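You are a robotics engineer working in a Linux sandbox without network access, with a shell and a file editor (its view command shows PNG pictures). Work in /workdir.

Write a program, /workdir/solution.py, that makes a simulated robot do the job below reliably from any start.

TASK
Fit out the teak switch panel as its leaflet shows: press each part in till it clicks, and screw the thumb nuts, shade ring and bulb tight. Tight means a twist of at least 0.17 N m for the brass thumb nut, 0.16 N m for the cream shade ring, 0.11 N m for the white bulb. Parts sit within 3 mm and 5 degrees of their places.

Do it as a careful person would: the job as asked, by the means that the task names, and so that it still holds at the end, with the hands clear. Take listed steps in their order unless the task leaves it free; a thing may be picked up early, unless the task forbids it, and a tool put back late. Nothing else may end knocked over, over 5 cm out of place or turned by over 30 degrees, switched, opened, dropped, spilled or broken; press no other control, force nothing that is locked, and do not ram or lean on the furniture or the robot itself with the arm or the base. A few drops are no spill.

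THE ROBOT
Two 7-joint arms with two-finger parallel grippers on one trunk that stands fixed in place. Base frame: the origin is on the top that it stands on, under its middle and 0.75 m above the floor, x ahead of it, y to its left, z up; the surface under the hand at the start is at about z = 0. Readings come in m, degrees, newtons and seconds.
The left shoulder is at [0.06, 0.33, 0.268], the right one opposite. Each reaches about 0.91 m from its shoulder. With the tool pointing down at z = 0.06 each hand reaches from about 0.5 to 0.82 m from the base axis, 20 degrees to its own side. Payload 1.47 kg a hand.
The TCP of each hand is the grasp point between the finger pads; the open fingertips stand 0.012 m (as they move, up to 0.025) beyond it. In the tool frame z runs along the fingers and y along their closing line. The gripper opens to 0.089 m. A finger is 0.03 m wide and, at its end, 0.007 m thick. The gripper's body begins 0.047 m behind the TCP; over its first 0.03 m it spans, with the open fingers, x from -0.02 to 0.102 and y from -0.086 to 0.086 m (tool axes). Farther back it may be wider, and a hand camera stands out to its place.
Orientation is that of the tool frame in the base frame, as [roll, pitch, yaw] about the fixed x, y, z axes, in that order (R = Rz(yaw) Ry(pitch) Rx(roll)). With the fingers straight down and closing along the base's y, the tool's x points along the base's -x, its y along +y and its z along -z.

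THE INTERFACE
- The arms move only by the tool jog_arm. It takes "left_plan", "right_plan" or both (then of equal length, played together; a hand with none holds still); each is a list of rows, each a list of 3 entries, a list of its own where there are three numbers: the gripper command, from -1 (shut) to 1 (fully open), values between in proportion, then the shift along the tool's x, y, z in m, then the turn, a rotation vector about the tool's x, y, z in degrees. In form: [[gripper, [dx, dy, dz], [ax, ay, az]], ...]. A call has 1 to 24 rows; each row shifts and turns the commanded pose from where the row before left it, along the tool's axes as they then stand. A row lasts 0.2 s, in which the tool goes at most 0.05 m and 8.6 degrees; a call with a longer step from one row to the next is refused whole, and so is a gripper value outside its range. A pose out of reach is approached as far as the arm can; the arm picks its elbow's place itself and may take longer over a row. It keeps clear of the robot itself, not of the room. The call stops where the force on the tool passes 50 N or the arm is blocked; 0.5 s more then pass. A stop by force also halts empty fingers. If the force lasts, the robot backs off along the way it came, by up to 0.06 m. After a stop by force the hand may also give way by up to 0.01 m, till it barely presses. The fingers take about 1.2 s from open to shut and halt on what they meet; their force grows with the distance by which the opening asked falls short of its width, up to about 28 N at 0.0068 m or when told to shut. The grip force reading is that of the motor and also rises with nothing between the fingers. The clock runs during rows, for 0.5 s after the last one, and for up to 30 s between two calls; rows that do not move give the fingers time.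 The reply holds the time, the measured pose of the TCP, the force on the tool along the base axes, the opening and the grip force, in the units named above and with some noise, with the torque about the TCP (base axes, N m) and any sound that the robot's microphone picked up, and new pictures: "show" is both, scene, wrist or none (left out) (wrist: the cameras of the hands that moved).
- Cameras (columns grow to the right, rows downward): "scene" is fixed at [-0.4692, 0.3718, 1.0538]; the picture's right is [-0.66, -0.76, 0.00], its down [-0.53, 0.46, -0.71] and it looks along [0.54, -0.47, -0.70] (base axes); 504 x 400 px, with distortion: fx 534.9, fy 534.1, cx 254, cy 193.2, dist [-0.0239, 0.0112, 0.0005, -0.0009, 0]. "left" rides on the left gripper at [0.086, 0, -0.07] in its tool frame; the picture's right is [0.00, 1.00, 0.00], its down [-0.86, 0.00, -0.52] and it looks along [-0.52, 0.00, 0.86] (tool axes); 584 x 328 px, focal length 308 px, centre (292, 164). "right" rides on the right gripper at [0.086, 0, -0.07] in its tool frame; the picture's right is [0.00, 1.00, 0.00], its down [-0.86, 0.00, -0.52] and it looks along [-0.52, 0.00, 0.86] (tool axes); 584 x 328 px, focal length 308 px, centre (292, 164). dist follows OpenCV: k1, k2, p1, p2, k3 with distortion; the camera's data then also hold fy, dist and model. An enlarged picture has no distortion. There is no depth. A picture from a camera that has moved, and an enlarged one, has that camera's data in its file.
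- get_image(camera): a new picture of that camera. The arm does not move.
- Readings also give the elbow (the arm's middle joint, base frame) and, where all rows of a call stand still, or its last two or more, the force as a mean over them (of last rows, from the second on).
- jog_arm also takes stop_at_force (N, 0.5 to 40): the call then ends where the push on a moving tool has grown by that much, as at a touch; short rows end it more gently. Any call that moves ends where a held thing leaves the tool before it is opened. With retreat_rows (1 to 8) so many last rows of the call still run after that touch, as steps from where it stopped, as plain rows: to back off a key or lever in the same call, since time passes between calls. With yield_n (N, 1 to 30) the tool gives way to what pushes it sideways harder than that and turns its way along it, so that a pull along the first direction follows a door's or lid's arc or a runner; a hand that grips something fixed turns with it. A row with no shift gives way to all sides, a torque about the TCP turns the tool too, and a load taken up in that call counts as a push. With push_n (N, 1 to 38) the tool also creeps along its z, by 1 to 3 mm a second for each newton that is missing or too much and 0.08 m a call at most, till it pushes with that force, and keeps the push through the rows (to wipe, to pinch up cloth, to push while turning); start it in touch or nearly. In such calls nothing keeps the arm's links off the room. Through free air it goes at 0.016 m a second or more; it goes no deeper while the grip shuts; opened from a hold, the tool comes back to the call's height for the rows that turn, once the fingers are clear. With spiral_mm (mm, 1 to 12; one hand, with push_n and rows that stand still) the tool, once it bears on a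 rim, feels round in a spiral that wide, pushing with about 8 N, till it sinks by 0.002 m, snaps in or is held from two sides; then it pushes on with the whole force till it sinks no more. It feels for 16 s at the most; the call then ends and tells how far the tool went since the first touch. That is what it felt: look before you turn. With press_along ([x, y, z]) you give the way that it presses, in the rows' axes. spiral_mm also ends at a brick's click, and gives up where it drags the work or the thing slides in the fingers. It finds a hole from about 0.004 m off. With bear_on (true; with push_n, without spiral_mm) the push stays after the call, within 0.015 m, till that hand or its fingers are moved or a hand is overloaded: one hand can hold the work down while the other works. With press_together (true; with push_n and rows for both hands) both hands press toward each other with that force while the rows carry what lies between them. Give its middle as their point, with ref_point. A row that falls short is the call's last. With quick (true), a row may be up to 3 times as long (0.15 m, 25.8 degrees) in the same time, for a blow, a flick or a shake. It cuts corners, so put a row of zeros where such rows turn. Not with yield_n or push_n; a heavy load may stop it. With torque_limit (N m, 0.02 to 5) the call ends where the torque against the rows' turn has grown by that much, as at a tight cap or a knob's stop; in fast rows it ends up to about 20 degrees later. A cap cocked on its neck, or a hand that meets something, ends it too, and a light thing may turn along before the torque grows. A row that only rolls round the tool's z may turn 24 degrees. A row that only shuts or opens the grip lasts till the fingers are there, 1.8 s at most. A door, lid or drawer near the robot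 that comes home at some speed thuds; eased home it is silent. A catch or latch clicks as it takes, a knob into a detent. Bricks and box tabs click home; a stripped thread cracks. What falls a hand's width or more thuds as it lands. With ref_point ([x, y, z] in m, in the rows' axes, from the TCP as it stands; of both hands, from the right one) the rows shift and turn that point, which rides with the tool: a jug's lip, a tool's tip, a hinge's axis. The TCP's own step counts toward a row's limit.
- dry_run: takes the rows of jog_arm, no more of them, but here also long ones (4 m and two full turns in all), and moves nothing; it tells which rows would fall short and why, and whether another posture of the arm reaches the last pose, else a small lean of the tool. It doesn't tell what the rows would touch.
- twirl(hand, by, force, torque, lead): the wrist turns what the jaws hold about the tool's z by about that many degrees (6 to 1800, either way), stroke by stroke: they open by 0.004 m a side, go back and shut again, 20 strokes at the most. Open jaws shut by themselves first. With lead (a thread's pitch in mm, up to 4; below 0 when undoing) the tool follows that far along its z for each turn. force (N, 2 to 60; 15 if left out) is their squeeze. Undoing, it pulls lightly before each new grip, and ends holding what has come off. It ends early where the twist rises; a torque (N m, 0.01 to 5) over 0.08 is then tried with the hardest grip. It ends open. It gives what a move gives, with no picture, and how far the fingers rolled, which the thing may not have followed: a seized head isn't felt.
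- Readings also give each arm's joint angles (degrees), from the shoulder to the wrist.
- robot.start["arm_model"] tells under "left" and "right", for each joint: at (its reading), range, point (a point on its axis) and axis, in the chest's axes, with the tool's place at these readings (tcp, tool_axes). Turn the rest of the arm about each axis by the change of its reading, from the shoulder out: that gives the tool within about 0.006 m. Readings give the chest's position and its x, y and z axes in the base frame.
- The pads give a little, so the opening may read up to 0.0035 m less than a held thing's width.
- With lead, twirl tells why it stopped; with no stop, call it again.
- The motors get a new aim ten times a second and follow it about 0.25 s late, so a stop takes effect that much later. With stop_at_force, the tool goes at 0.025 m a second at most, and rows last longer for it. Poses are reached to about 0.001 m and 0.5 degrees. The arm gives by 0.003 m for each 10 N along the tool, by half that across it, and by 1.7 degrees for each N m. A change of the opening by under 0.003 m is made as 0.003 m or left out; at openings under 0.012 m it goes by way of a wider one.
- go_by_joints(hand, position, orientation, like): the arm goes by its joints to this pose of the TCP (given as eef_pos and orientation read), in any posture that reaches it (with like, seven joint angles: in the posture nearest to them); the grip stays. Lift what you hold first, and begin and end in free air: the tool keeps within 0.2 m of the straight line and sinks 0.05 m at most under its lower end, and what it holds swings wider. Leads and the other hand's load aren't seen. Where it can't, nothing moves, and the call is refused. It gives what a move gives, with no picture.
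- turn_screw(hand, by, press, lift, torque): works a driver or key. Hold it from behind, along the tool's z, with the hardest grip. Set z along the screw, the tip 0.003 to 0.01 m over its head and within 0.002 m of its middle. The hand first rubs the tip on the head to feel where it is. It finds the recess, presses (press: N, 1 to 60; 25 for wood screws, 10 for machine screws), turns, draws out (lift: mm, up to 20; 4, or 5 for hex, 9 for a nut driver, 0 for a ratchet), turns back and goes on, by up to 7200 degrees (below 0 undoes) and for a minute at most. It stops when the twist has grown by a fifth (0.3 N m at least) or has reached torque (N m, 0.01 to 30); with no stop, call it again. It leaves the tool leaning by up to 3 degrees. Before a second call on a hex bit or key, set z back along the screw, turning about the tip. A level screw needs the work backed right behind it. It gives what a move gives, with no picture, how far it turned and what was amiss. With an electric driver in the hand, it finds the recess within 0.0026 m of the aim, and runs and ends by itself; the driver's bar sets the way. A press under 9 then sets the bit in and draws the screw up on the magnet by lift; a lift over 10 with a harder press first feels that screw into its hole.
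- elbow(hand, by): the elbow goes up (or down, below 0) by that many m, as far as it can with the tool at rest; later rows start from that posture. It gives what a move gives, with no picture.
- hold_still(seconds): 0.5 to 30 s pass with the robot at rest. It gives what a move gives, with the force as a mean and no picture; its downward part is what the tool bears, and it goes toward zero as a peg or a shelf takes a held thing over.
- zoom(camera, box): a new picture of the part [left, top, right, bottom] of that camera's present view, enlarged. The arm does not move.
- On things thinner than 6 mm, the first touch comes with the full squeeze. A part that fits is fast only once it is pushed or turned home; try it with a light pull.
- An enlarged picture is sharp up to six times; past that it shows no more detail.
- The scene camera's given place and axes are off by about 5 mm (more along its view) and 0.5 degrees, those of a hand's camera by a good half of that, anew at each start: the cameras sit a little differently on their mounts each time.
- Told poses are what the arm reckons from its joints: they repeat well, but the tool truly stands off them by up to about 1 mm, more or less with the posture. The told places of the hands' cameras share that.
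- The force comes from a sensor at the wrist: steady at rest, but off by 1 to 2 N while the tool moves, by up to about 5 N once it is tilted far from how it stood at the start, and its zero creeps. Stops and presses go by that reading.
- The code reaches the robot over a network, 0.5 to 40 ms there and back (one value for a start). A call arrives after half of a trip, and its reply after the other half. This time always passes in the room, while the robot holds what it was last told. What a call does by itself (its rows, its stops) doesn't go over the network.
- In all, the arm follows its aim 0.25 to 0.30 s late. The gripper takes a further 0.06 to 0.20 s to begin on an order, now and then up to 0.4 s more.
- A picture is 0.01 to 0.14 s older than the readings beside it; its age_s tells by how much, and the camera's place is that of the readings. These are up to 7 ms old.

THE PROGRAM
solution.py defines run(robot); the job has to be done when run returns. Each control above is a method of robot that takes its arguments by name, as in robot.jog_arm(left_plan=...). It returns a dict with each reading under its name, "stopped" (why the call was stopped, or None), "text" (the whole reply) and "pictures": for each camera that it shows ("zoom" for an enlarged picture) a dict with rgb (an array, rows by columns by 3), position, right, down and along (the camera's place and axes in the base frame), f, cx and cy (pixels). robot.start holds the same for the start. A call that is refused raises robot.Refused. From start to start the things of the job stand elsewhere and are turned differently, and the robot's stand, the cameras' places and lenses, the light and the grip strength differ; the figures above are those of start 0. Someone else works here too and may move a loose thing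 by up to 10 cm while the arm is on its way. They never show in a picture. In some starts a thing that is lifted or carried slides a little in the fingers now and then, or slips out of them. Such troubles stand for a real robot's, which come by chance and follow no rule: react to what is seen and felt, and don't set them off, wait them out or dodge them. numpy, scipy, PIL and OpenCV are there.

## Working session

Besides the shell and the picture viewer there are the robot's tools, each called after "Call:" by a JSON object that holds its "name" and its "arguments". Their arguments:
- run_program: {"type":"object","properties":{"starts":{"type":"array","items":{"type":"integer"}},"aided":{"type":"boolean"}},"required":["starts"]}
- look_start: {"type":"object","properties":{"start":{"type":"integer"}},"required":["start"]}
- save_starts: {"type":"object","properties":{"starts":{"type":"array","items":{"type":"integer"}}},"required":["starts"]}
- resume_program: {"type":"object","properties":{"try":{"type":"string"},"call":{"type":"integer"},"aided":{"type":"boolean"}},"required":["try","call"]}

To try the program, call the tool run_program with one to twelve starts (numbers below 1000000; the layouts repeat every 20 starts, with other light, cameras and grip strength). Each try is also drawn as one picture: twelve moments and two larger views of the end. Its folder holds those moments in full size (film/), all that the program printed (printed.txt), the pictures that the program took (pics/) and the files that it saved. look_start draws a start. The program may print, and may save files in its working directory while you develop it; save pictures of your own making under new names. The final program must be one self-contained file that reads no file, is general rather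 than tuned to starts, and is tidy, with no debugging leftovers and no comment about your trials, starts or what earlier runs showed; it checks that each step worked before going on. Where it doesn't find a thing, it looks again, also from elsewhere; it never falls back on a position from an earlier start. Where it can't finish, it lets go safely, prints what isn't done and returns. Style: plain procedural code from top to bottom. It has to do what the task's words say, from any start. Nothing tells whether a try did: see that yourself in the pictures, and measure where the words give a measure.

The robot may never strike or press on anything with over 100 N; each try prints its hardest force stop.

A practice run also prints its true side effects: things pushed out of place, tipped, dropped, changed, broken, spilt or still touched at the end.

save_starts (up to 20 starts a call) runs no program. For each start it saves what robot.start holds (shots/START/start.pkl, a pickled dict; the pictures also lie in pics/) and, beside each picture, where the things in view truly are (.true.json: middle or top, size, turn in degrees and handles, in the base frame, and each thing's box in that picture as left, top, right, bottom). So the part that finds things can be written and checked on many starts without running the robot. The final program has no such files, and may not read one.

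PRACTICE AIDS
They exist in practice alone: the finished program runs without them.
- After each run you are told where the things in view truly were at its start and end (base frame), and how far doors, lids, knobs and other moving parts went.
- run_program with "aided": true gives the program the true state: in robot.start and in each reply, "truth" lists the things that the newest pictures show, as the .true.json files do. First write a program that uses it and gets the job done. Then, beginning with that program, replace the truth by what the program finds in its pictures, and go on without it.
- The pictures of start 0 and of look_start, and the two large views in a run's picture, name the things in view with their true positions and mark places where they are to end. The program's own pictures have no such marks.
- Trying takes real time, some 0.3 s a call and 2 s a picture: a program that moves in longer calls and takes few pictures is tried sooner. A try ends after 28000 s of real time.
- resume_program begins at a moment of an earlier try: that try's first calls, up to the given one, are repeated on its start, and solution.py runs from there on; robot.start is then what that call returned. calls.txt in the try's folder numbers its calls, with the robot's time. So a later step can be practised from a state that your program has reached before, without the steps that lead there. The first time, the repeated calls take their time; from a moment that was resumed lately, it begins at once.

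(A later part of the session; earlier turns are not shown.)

```bash
cd /workdir/dev; wc -l g1.py r0.py k1.py p0.py c0.py v0.py d0.py l0.py j0.py x5.py; cat mk.sh; cat ed.py; cat c0.py
```

```text
   123 g1.py
   141 r0.py
    70 k1.py
   160 p0.py
   535 c0.py
   184 v0.py
   302 d0.py
   222 l0.py
   658 j0.py
    24 x5.py
  2419 total
#!/bin/bash
cd /workdir/dev
cat g1.py r0.py k1.py p0.py c0.py v0.py d0.py l0.py j0.py x5.py $@ | grep -v '^from [a-z][0-9] import' | grep -v DEVONLY > ../solution.py
python3 -m py_compile ../solution.py; python3 -m pyflakes ../solution.py 2>/dev/null | head
def sub(f,a,b,n=1):
    s=open(f).read()
    assert s.count(a)>=1,(f,a[:60])
    assert n!=1 or s.count(a)==1,(f,a[:60],s.count(a))
    open(f,'w').write(s.replace(a,b))
def between(f,start,end,new):
    s=open(f).read(); i=s.index(start); j=s.index(end,i+1) if end else len(s)
    open(f,'w').write(s[:i]+new+s[j:])
from p0 import *

# ---------------------------------------------------------------- keeping clear


def box_points(low, high, spacing):
    """Points (m) over the surface of a box that is given in mm."""
    axes = [np.linspace(a, b, int(np.ceil(abs(b - a) / spacing)) + 1) for a, b in zip(low, high)]
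    grid = np.stack(np.meshgrid(*axes), -1).reshape(-1, 3)
    return grid[np.any((grid == low) | (grid == high), 1)] * MM


def gripper_boxes(opening, width):
    """Boxes (mm, tool frame) of one finger and its links, at this opening round a thing of this width."""
    inner, tip = opening / MM / 2, tip_reach(width) / MM
    return [((-16, inner, tip - 10), (16, inner + 7, tip)), ((-16, inner, tip - 43), (16, inner + 13, tip - 10)),
            ((-17, inner, tip - 62), (17, inner + 20, tip - 43)), ((-19, 20, -80), (19, min(inner + 51, 87), tip - 62))]


GRIPPER_BULK = np.vstack([box_points((-27, -53, -80), (27, 53, -45), 14), box_points((-55, -45, -130), (40, 45, -80), 16),
                          box_points((68, -16, -105), (111, 16, -68), 11), box_points((-40, -40, -250), (40, 40, -130), 20)])
COLUMN = make_shape([turned([(63, 0), (63, 10)]), turned([(50, 10), (50, 150), (70, 200), (70, 330)])])
MAST = make_shape([turned([(48, 0), (48, 70)]), turned([(22, 70), (22, 900)])])
# What the first look round doesn't cover may hold a wall (ahead), or other work and its leaflet (to the left).
UNSEEN = [(make_shape([block(200, 3000, 0, 1000)]), shift(0.76)), (make_shape([block(700, 500, 0, 160)]), shift(0.35, 0.97)),
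          (make_shape([np.vstack([oblong(250, 600, 0), oblong(100, 600, 270, x=75)])]), shift(0.6, 0.89))]


@functools.lru_cache(maxsize=None)
def gripper_points(opening, width):
    """Points over the fingers, and over the rest of the gripper."""
    boxes = gripper_boxes(opening, width)
    fingers = np.vstack([box_points(low, high, 4.5) for low, high in boxes[:2]])
    links = np.vstack([box_points(low, high, 10) for low, high in boxes[2:]])
    return np.vstack([fingers, fingers * [1, -1, 1]]), np.vstack([links, links * [1, -1, 1], GRIPPER_BULK])


def finger_shape(gap):
    """Both fingers as they stand in the hand's own pictures."""
    outline = [(gap / MM / 2 + y, tip_reach(gap) / MM + z) for y, z in ((0, 0), (7, 0), (0, -62), (21, -62))]
    return dict(make_shape([np.array([[x, side * y, z] for x in (-16, 16) for y, z in outline]) * MM
                            for side in (1, -1)]), halo=MM)


def trunk():
    return [(MAST, np.eye(4))] + [(COLUMN, shift(*SHOULDER[hand][:2])) for hand in HANDS]


def clearance(points, obstacles, enough):
    """The least distance from the points to the obstacles, up to enough; below 0 inside one."""
    least, low, high = enough, points.min(0), points.max(0)
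    for shape, pose in obstacles:
        middle = carried(pose, shape["middle"])
        if np.linalg.norm(middle - np.clip(middle, low, high)) > shape["radius"] + max(least, 0):
            continue
        local = carried(inverse(pose), points)
        local = local[np.all((local > shape["low"] - least) & (local < shape["high"] + least), 1)]
        for body in shape["bodies"] if len(local) else []:
            least = min(least, (local @ body["planes"][:, :3].T + body["planes"][:, 3]).max(1).min())
    return least


def surroundings(*without):
    """Shapes and poses of all that is known to stand on the table, and of the unseen room round it."""
    return trunk() + UNSEEN + [(thing["shape"], thing["pose"]) for thing in state["things"]
                                   if not any(thing is other for other in without)]


def middle_of(thing):
    return carried(thing["pose"], thing["shape"]["middle"])


def the(name):
    return next((thing for thing in state["things"] if thing["kind"] == name), None)


def loose_parts():
    return [thing for thing in state["things"] if thing["kind"] in PARTS and "seat" not in thing]


def forget(things):
    state["things"] = [thing for thing in state["things"] if not any(thing is other for other in things)]


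def skin(shape):
    """Points over a shape, close enough together to tell its distance from other things."""
    if "skin" not in shape:
        runs = [np.linspace(start, end, 2 + int(np.linalg.norm(end - start) / 0.008)) for start, end in shape["edges"][:, :2]]
        shape["skin"] = np.unique(np.vstack(runs).round(3), axis=0)
    return shape["skin"]


def gap_between(one, other, enough=0.05):
    return min(clearance(carried(a["pose"], skin(a["shape"])), [(b["shape"], b["pose"])], enough)
               for a, b in ((one, other), (other, one)))


def berth(hand, tool, opening):
    """By how much a hand stays outside what the robot keeps free round the columns, their feet and the waiting arm's
    shoulder. Each ball on the gripper has its least distance from the cores of these."""
    half = opening / MM / 2
    balls = [(x, side * (half + 3), 18, 74) for x in (-8, 8) for side in (1, -1)]
    balls += [(0, side * (half / 2 + 51), -46, 73) for side in (1, -1)]
    balls = np.array(balls + [(0, 0, -79, 114), (0, 0, -114, 123), (0, 0, -200, 116), (88, 0, -78, 85)]) * MM
    cores = [[(x - back, y, 0), (x + front, y, height)] for x, y, _ in SHOULDER.values()
             for back, front, height in ((0, 0, 0.31), (0.037, 0.017, 0.068))]
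    boss = SHOULDER[other_hand(hand)] * [1, 1.11, 1] + [0.045, 0, 0]
    cores = np.array(cores + [[boss - 0.08 * UP, boss]])
    places = carried(tool, balls[:, :3])[:, None]
    return (np.linalg.norm(places - np.clip(places, cores[:, 0], cores[:, 1]), axis=2) - balls[:, 3:]).min()


def crowding(hand, tool, opening, width, obstacles):
    """The cost of standing at this pose, the fingers opened round a thing of some width: 0 with room all round,
    infinite where something would be hit or where the robot keeps its hands from itself."""
    spare = berth(hand, tool, opening)
    posture = easiest_posture(hand, tool) if spare > -0.002 else None
    if posture is None:
        return np.inf
    fingers, bulk = (carried(tool, points) for points in gripper_points(opening, width))
    arm = forearm(posture)
    near = clearance(fingers, obstacles, 0.008)
    far = min(clearance(bulk, obstacles, 0.04), bulk[:, 2].min(), arm[:, 2].min() - 0.06,
              clearance(arm, obstacles[3:], 0.1) - 0.06, np.linalg.norm(arm[:, :2], axis=1).min() - 0.06)
    if near < 0.0008 or fingers[:, 2].min() < 0.001 or far < 0.004:
        return np.inf
    behind = max(0, 0.02 - posture["wrist"][0]) * (abs(posture["wrist"][1]) < SHOULDER["left"][1])
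    return 4 * np.exp(-near / 0.0015) + 3 * np.exp(-far / 0.012) + 5 * np.exp(-spare / 0.007) + 60 * behind


def other_hand(hand):
    return HANDS[hand == "left"]


def hand_points(opening, held=None):
    """Points over the gripper and the part that it holds."""
    points = list(gripper_points(round(opening, 3), round(opening, 3)))
    return np.vstack(points + ([carried(inverse(held["hold"]), skin(held["thing"]["shape"]))] if held else []))


def own_points(hand):
    """Points over a gripper as it is told to stand, and over what it holds."""
    opening = (state["grip"][hand] + 1) / 2 * WIDEST if state["grip"][hand] > -1 else finger_gap(hand)
    return hand_points(opening, state["held"] if state["held"] and state["held"]["hand"] == hand else None)


def keeps_clear(clouds, obstacles, least, most):
    """Whether points that move from cloud to cloud keep a margin from the table and the obstacles. The margin grows
    from the least, or what there is at the start, to the most with the way from either end."""
    def room(cloud):
        return min(clearance(cloud, obstacles, most), cloud[:, 2].min())

    ends = [(clouds[0], min(least, room(clouds[0]) - 0.001)), (clouds[-1], least)]
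    return all(room(cloud) >= min(most, *(base + 0.3 * np.abs(cloud - end)[:, :2].max() for end, base in ends))
               for cloud in clouds[::-1])


def line_clear(start, goal, points):
    clouds = [carried(pose, points) for pose in poses_between(start, [start, goal], 0.02, 8)]
    return keeps_clear(clouds, surroundings(), 0.001, 0.015)


def swing_clear(hand, first, last, points):
    """Whether the arm keeps clear, and near enough to the straight way, as its joints go evenly between two postures."""
    count = 3 + int(np.abs(last["joints"] - first["joints"]).max() / 4)
    stages = [posture_of(hand, joints) for joints in np.linspace(first["joints"], last["joints"], count)]
    places = np.array([stage["tool"][:3, 3] for stage in stages])
    straight = np.linspace(places[0], places[-1], 40)
    stray = np.linalg.norm(places[:, None] - straight, axis=2).min(1).max()
    return (stray < 0.18 and places[:, 2].min() > straight[:, 2].min() - 0.04
            and keeps_clear([forearm(stage) for stage in stages], surroundings()[3:], 0.065, 0.085)
            and keeps_clear([carried(stage["tool"], points) for stage in stages], surroundings(), 0.008, 0.03))


# ---------------------------------------------------------------- getting about

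CRUISE = (0.15, 0.21, 0.28, 0.35)


def bearing_of(hand, pose):
    return heading(pose[:3, 3] - SHOULDER[hand])


def station(hand, bearing, radius=0.32, height=0.36):
    """The posture with the tool straight down at a place in free air, given from the shoulder's column."""
    return easiest_posture(hand, shift(*SHOULDER[hand][:2], height) @ turn("z", bearing) @ shift(radius) @ turn("x", 180))


def poses_over(hand, pose, height):
    """Poses so much higher: straight up, back along the fingers, and up and away from either column or toward its own."""
    own, other = (height / 2 * turn("z", bearing_of(side, pose))[:3, 0] for side in (hand, other_hand(hand)))
    return [raised(pose, height), pose @ shift(z=-height)] + [shift(*way) @ raised(pose, height) for way in (own, other, -own)]


def rise(hand, height):
    goals = poses_over(hand, state["aim"][hand], height)
    return jog(hand, [next((goal for goal in goals if in_reach(hand, [goal])), goals[0])])


def by_joints(hand, posture):
    """Takes the arm to a posture. Tells whether it got there."""
    tool = posture["tool"]
    try:
        reply = call("go_by_joints", hand=hand, position=tool[:3, 3].tolist(), like=posture["joints"].tolist(),
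                     orientation=Rotation.from_matrix(tool[:3, :3]).as_euler("xyz", degrees=True).tolist())
    except state["robot"].Refused as e:
        log("JOINTS REFUSED", str(e)[:200])  # DEV
        return False
    if np.abs(joint_angles(hand) - posture["joints"]).max() > 12: log("JOINTS OFF", (joint_angles(hand) - posture["joints"]).round())  # DEV
    if reply["stopped"]:
        raise Setback("the arm was stopped on its way")
    if apart(tool, tool_pose(hand))[0] < 0.002:
        state["aim"][hand] = tool
    return True


def go_straight(hand, goal, after, points):
    """Takes the tool straight to a pose if the way is open and it can go on from there. Tells whether it did."""
    if not line_clear(state["aim"][hand], goal, points) or not in_reach(hand, [goal, *after]):
        return False
    there = jog(hand, [goal])
    if state["reading"]["stopped"]:
        raise Setback("the arm was stopped on its way")
    return there


def lookout(hand, bearing):
    """A high station near this bearing with nothing else near."""
    side = 1 if hand == "left" else -1
    return station(hand, side * np.clip(side * bearing, -50, 80))


def straighten(hand):
    """Draws a hand that stands high in to a lookout and lets the arm take its easiest posture there."""
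    start = state["aim"][hand]
    rest = lookout(hand, bearing_of(hand, start))
    drawn_in = shift(*(rest["tool"] - start)[:3, 3]) @ start
    if line_clear(start, drawn_in, own_points(hand)):
        jog(hand, [drawn_in])
    if tool_pose(hand)[2, 3] > 0.28:
        by_joints(hand, rest)


def swings(hand, there, height, points):
    """Yields lists of postures by which the arm can swing to stand over a posture, at about this height."""
    now, goal, gap = posture_of(hand, joint_angles(hand)), there["tool"], finger_gap(hand)
    bearings = np.linspace(bearing_of(hand, now["tool"]), bearing_of(hand, goal), 3)
    routes = [[], [lookout(hand, bearings[1])], [station(hand, bearing, 0.16) for bearing in bearings]]
    for pose in poses_over(hand, goal, height - goal[2, 3]) if goal[2, 3] < height - 0.01 else [goal]:
        over = easiest_posture(hand, pose, there)
        spare = [berth(hand, step, gap) for step in poses_between(goal, [goal, pose], 0.02, 8)]
        if (over and np.abs(over["joints"] - there["joints"]).max() < 100 and min(spare) > min(0.003, spare[0] - 0.001)
                and line_clear(pose, goal, points)):
            for vias in routes if height > CRUISE[0] else [[]]:
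                rolls = np.linspace(now["joints"][6], over["joints"][6], len(vias) + 2)[1:]
                stops = [posture_of(hand, np.r_[via["joints"][:6], roll]) for via, roll in zip(vias, rolls)] + [over]
                if all(swing_clear(hand, first, last, points) for first, last in zip([now] + stops, stops)):
                    yield stops


def swing_over(hand, there, points, lowest):
    """Rises no higher than need be and swings the arm to stand over a posture. Returns the posture reached, or None."""
    for height in [height for height in CRUISE if height >= lowest]:
        if tool_pose(hand)[2, 3] < height - 0.01:
            rise(hand, height - tool_pose(hand)[2, 3])
        for stops in itertools.islice(swings(hand, there, height, points), 3):
            if by_joints(hand, stops[0]):
                if all(by_joints(hand, stop) for stop in stops[1:]):
                    return stops[-1]
                break
    return None


def travel(hand, goal, after=(), lowest=0.0):
    """Takes the tool, and what it holds, over all that stands on the table to a pose in free air from which it can go
    on through some more poses. Tells whether it got there."""
    points = own_points(hand)
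    there = easiest_posture(hand, goal, easiest_posture(hand, after[0]) if after else None)
    if not there:
        return False
    if np.abs(there["joints"] - joint_angles(hand)).max() < 30 and go_straight(hand, goal, after, points):
        return True
    over = swing_over(hand, there, points, lowest)
    if not over:
        log("TRAVEL no swing")  # DEV
        straighten(hand)
        over = swing_over(hand, there, points, lowest)
    if not over or go_straight(hand, goal, after, points):
        return bool(over)
    log("TRAVEL no descent")  # DEV
    return (over["tool"] is not goal and swing_clear(hand, over, there, points) and by_joints(hand, there)
            and go_straight(hand, goal, after, points))


def reach(hand, goal, after=()):
    if not travel(hand, goal, after):
        raise Setback("there is no way for the arm")


# An arm that waits stands out on its own side, where it leaves the most room for the other; it comes and goes by its gate.
GATE = {"left": station("left", 80), "right": station("right", -80)}
PARKING = {"left": station("left", 130, 0.52, 0.3), "right": station("right", -130, 0.52, 0.3)}


def is_parked(hand):
    return apart(PARKING[hand]["tool"], tool_pose(hand))[0] < 0.02


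def park(hand):
    if not is_parked(hand):
        reach(hand, GATE[hand]["tool"])
        by_joints(hand, PARKING[hand])


def use(hand):
    """Gets one hand ready for work, with the other out of its way."""
    park(other_hand(hand))
    state["busy"] = hand
    if is_parked(hand):
        by_joints(hand, GATE[hand])


# ---------------------------------------------------------------- choosing a grasp

LEANS = (0, -12, 12, -22, 22, -32, 32, -40, 40, -45, 45, -50, 50, -55, 55)
BACK = 0.075
STROKE = 90
GENTLE, STEEP = 25, 56
STRAIGHT_DOWN = -31


def cheapest_first(entries, *tests):
    """Yields the entries, cheapest first. Each test adds to an entry's cost, and is only made when it matters."""
    queue = [(entry["cost"], number, 0, entry) for number, entry in enumerate(entries)]
    heapq.heapify(queue)
    while queue:
        cost, number, done, entry = heapq.heappop(queue)
        if done == len(tests):
            yield dict(entry, cost=cost)
        else:
            cost += tests[done](entry)
            if np.isfinite(cost):
                heapq.heappush(queue, (cost, number, done + 1, entry))


def remembering(function):
    """A function of a hand, a pose and some sizes that works each answer out only once."""
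    answers = {}

    def answer(hand, pose, *sizes):
        key = (hand, (pose.round(4) + 0.0).tobytes(), *sizes)
        if key not in answers:
            answers[key] = function(hand, pose, *sizes)
        return answers[key]
    return answer


posture_at = remembering(easiest_posture)


def strain_at(hand, *tools):
    """The greatest strain at some poses; infinite if one is out of reach or the wrist must unwind between them."""
    postures = [posture_at(hand, tool) for tool in tools]
    if not all(postures) or np.ptp([posture["joints"][6] for posture in postures]) > 150:
        return np.inf
    return max(posture["strain"] for posture in postures)


def finger_place(grip, lean, poses):
    """The tool's pose in a part's frame that lays the pads best on a grip's faces, clear of the table at all poses."""
    across = np.array([np.cos(np.radians(lean)), -np.sin(np.radians(lean))])
    ahead = np.array([across[1], -across[0]])
    face = np.stack(np.meshgrid(np.linspace(-1, 1, 7) * grip["half"] + grip["middle"],
                                np.linspace(grip["low"], grip["high"], 9)), -1).reshape(-1, 2)
    centre = face.mean(0)
    tips = centre + np.stack(np.meshgrid(np.arange(-20, 20.1, 2), np.arange(-20, 20.1, 1)), -1).reshape(-1, 2)
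    for side in (-16, 16):
        if grip["cost"] or across[0] > 0.5:
            tips = tips[(tips + side * across)[:, 1] >= grip["deepest"]]
        for pose in poses:
            up = (pose @ grip["frame"])[2]
            tips = tips[(tips + side * across) @ up[[0, 2]] + up[3] / MM - abs(up[1]) * (grip["width"] / 2 + 12) >= 2.5]
    offsets = face[None] - tips[:, None]
    touched = (np.abs(offsets @ across) < 15) & (offsets @ ahead < -1) & (offsets @ ahead > -34)
    if not touched.any():
        return None, np.inf
    aside = np.abs(touched @ face[:, 0] / np.maximum(touched.sum(1), 1) - grip["middle"])
    cost = 0.12 / (touched.mean(1) + 0.01) + aside / 15 + np.linalg.norm(tips - 13 * ahead - centre, axis=1) / 40
    along, height = tips[cost.argmin()] * MM
    tool = shift(along, 0, height) @ turn("y", lean) @ turn("x", 180) @ shift(z=-tip_reach(grip["width"] * MM))
    return grip["frame"] @ tool, cost.min() + grip["cost"]


def slant(tool):
    return np.degrees(np.arccos(np.clip(-tool[2, 2], -1, 1)))


def askew_pose(pose, degrees):
    """A pose turned about the upright through its own place."""
    return shift(*pose[:3, 3]) @ turn("z", degrees) @ shift(*-pose[:3, 3]) @ pose


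def pick_pose(pose, grasp):
    return askew_pose(pose, grasp["askew"]) @ grasp["hold"]


def grasps(name, pose, landing, hands, steepest=STEEP, makeshift=False):
    """Ways to hold a part that lies at this pose, so that it can also be set down as landing shows. Makeshift ways hold
    it by one end, or come askew and turn it as the fingers shut."""
    kind = KINDS[name]
    floors = {0.0} | {other["pose"][2, 3] + KINDS[other["kind"]]["deck"] * MM for other in state["things"]
                      if "deck" in KINDS.get(other["kind"], {}) and other["kind"] != name
                      and clearance(carried(pose, kind["shape"]["points"]), [(other["shape"], other["pose"])], 1) < 0.02}
    ends = [dict(grip, half=5, middle=side * grip["half"], cost=grip["cost"] + 1.5)
            for grip in kind["grips"] for side in (1, -1) if makeshift and grip["half"] >= 15]
    found = []
    for grip, bearing in itertools.product(kind["grips"] + ends, range(0, 1 if kind["turns"] else 180, 30)):
        grip = dict(grip, frame=turn("z", bearing) @ grip["frame"])
        up, up_later = (pose @ grip["frame"])[2], (landing @ grip["frame"])[2]
        if max(abs(up[1]), abs(up_later[1])) > 0.45:
            continue
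        askews = (0, -15, 15, -30, 30) if makeshift and min(2 * grip["half"], 30) >= grip["width"] else [0]
        for lean, floor in itertools.product(np.degrees(np.arctan2(up_later[0], up_later[2])) + LEANS, floors):
            axes = grip["frame"] @ turn("y", lean) @ turn("x", 180)
            if slant(pose @ axes) > STEEP or slant(landing @ axes) > steepest:
                continue
            held, cost = finger_place(grip, lean, [raised(pose, -floor), landing])
            cost += (slant(landing @ axes) / 30) ** 2 + (slant(pose @ axes) / 60) ** 2
            for hand, roll, askew in itertools.product(hands, (0, 180), askews) if np.isfinite(cost) else []:
                hold = held @ turn("z", roll)
                flat_sight = (slant(landing @ hold @ turn("y", STRAIGHT_DOWN)) / 62) ** 4
                found.append({"hand": hand, "hold": hold, "width": grip["width"] * MM, "askew": askew,
                              "cost": cost + flat_sight + abs(askew) / 8 + 0.4 * (hand != state["busy"])})
    return found


def picking(pose, obstacles):
    """Two tests for grasps of a part at this pose: the arm's strain, and the room for the opened fingers."""
    @remembering
    def room(hand, tool, width, span):
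        cost, opening = min((crowding(hand, tool, span + spare, width, obstacles) + 0.003 / spare, span + spare)
                            for spare in (0.016, 0.011, 0.007))
        if np.isfinite(cost):
            cost += crowding(hand, tool @ shift(z=-BACK), opening, width, obstacles) / 2
        return cost, opening

    def roomy(grasp):
        span = round(grasp["width"] + 0.04 * abs(np.sin(np.radians(grasp["askew"]))), 4)
        cost, grasp["opening"] = room(grasp["hand"], pick_pose(pose, grasp), grasp["width"], span)
        return cost
    return (lambda grasp: 0.6 * strain_at(grasp["hand"], pick_pose(pose, grasp))), roomy


def placing(obstacles):
    """Two tests for grasps with a goal: the arm's strain there, and the room for the fingers to let go."""
    room = remembering(lambda hand, tool, width: crowding(hand, tool, width + 0.008, width, obstacles))

    def tools(plan):
        return [plan["goal"] @ plan["hold"] @ turn("z", roll) for roll in plan.get("rolls", [0])]
    return (lambda plan: strain_at(plan["hand"], *tools(plan)),
            lambda plan: max(room(plan["hand"], tool, plan["width"]) for tool in tools(plan)))


def alike_turns(name):
    """The turns about its own z after which a part looks the same."""
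    return [turn("z", angle) for angle in np.arange(0, 360, 360 / (KINDS[name]["turns"] or 12))]


def upright_step(hand, seat):
    """The least step that brings a seat to where an arm, neither folded up nor stretched out, works upright with ease."""
    line = (seat[:3, 3] - SHOULDER[hand]) * [1, 1, 0]
    return line * (np.clip(np.linalg.norm(line), 0.208, 0.695) / np.linalg.norm(line) - 1)


def screwing_hands(seat, slack):
    return [hand for hand in state["calibrated"] if np.linalg.norm(upright_step(hand, seat)) < slack]


def seat_grasps(name, pose, seat, steepest=GENTLE):
    """Each grasp of a part at this pose with each way to turn it into its seat."""
    hands, rolls = state["calibrated"], [0]
    if "thread" in KINDS[name]:
        hands, rolls, steepest = screwing_hands(seat, 0.014), [0, STROKE / 2, STROKE], 1
    return [dict(grasp, goal=seat @ alike, seating=True, rolls=rolls)
            for grasp in grasps(name, pose, seat, hands, STEEP if "plug" in KINDS[name] else steepest)
            for alike in alike_turns(name)]


def direct_plans(thing, seat, steepest, unheeded=()):
    """Ways to take a part straight to its seat, best first."""
    reach, room = picking(thing["pose"], surroundings(*unheeded))
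    reach_later, room_later = placing(surroundings(thing, *unheeded))
    yield from cheapest_first(seat_grasps(thing["kind"], thing["pose"], seat, steepest), reach, reach_later, room, room_later)


def best_of_each_hand(entries, count, *tests):
    return [entry for hand in HANDS for entry in
            itertools.islice(cheapest_first([entry for entry in entries if entry["hand"] == hand], *tests), count)]


def resting_poses(name):
    """One pose for each side that a part can lie on; a plug doesn't stand on its pins."""
    poses = [rest @ alike for rest, _ in RESTS[name] for alike in alike_turns(name)
             if rest[2, 2] < 0.9 or "plug" not in KINDS[name]]
    return list({(pose[2, :3].round(2) + 0.0).tobytes(): pose for pose in reversed(poses)}.values())


def landings(thing):
    """The ways to set a part down on the table: as it lies, or nearer to upright."""
    poses = resting_poses(thing["kind"])
    same = max(poses, key=lambda pose: pose[2, :3] @ thing["pose"][2, :3])
    return [same] + [pose for pose in poses if pose[2, 2] > same[2, 2] + 0.4]


def ferry_plans(thing, seat, spots, unheeded=()):
    """Ways to set a part down on a free spot from where it can go to its seat (or anywhere, with no seat), best first."""
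    name, others = thing["kind"], surroundings(thing, *unheeded)
    plans = []
    for landing in landings(thing) if spots else []:
        choices = grasps(name, thing["pose"], landing, HANDS, makeshift=True)
        picks = best_of_each_hand(choices, 8, *picking(thing["pose"], surroundings(*unheeded)))
        onward = None if seat is None else best_of_each_hand(seat_grasps(name, landing, seat), 6, *placing(others))
        for (spot, cost), angle in itertools.product(spots if onward != [] else [], range(0, 360, 30)):
            goal = shift(*spot) @ turn("z", angle) @ landing
            plans += [dict(pick, goal=goal, onward=onward, seating=False, cost=pick["cost"] + cost - 4 * landing[2, 2]
                           + min((later["cost"] for later in onward or []), default=0)) for pick in picks]
    ways_on = {}

    def way_on(plan):
        key = plan["goal"].tobytes()
        if plan["onward"] and key not in ways_on:
            best = next(cheapest_first(plan["onward"], *picking(plan["goal"], others)), {"cost": np.inf})
            ways_on[key] = best["cost"] - min(later["cost"] for later in plan["onward"])
        return ways_on.get(key, 0)
    yield from cheapest_first(plans, *placing(others), way_on)
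```

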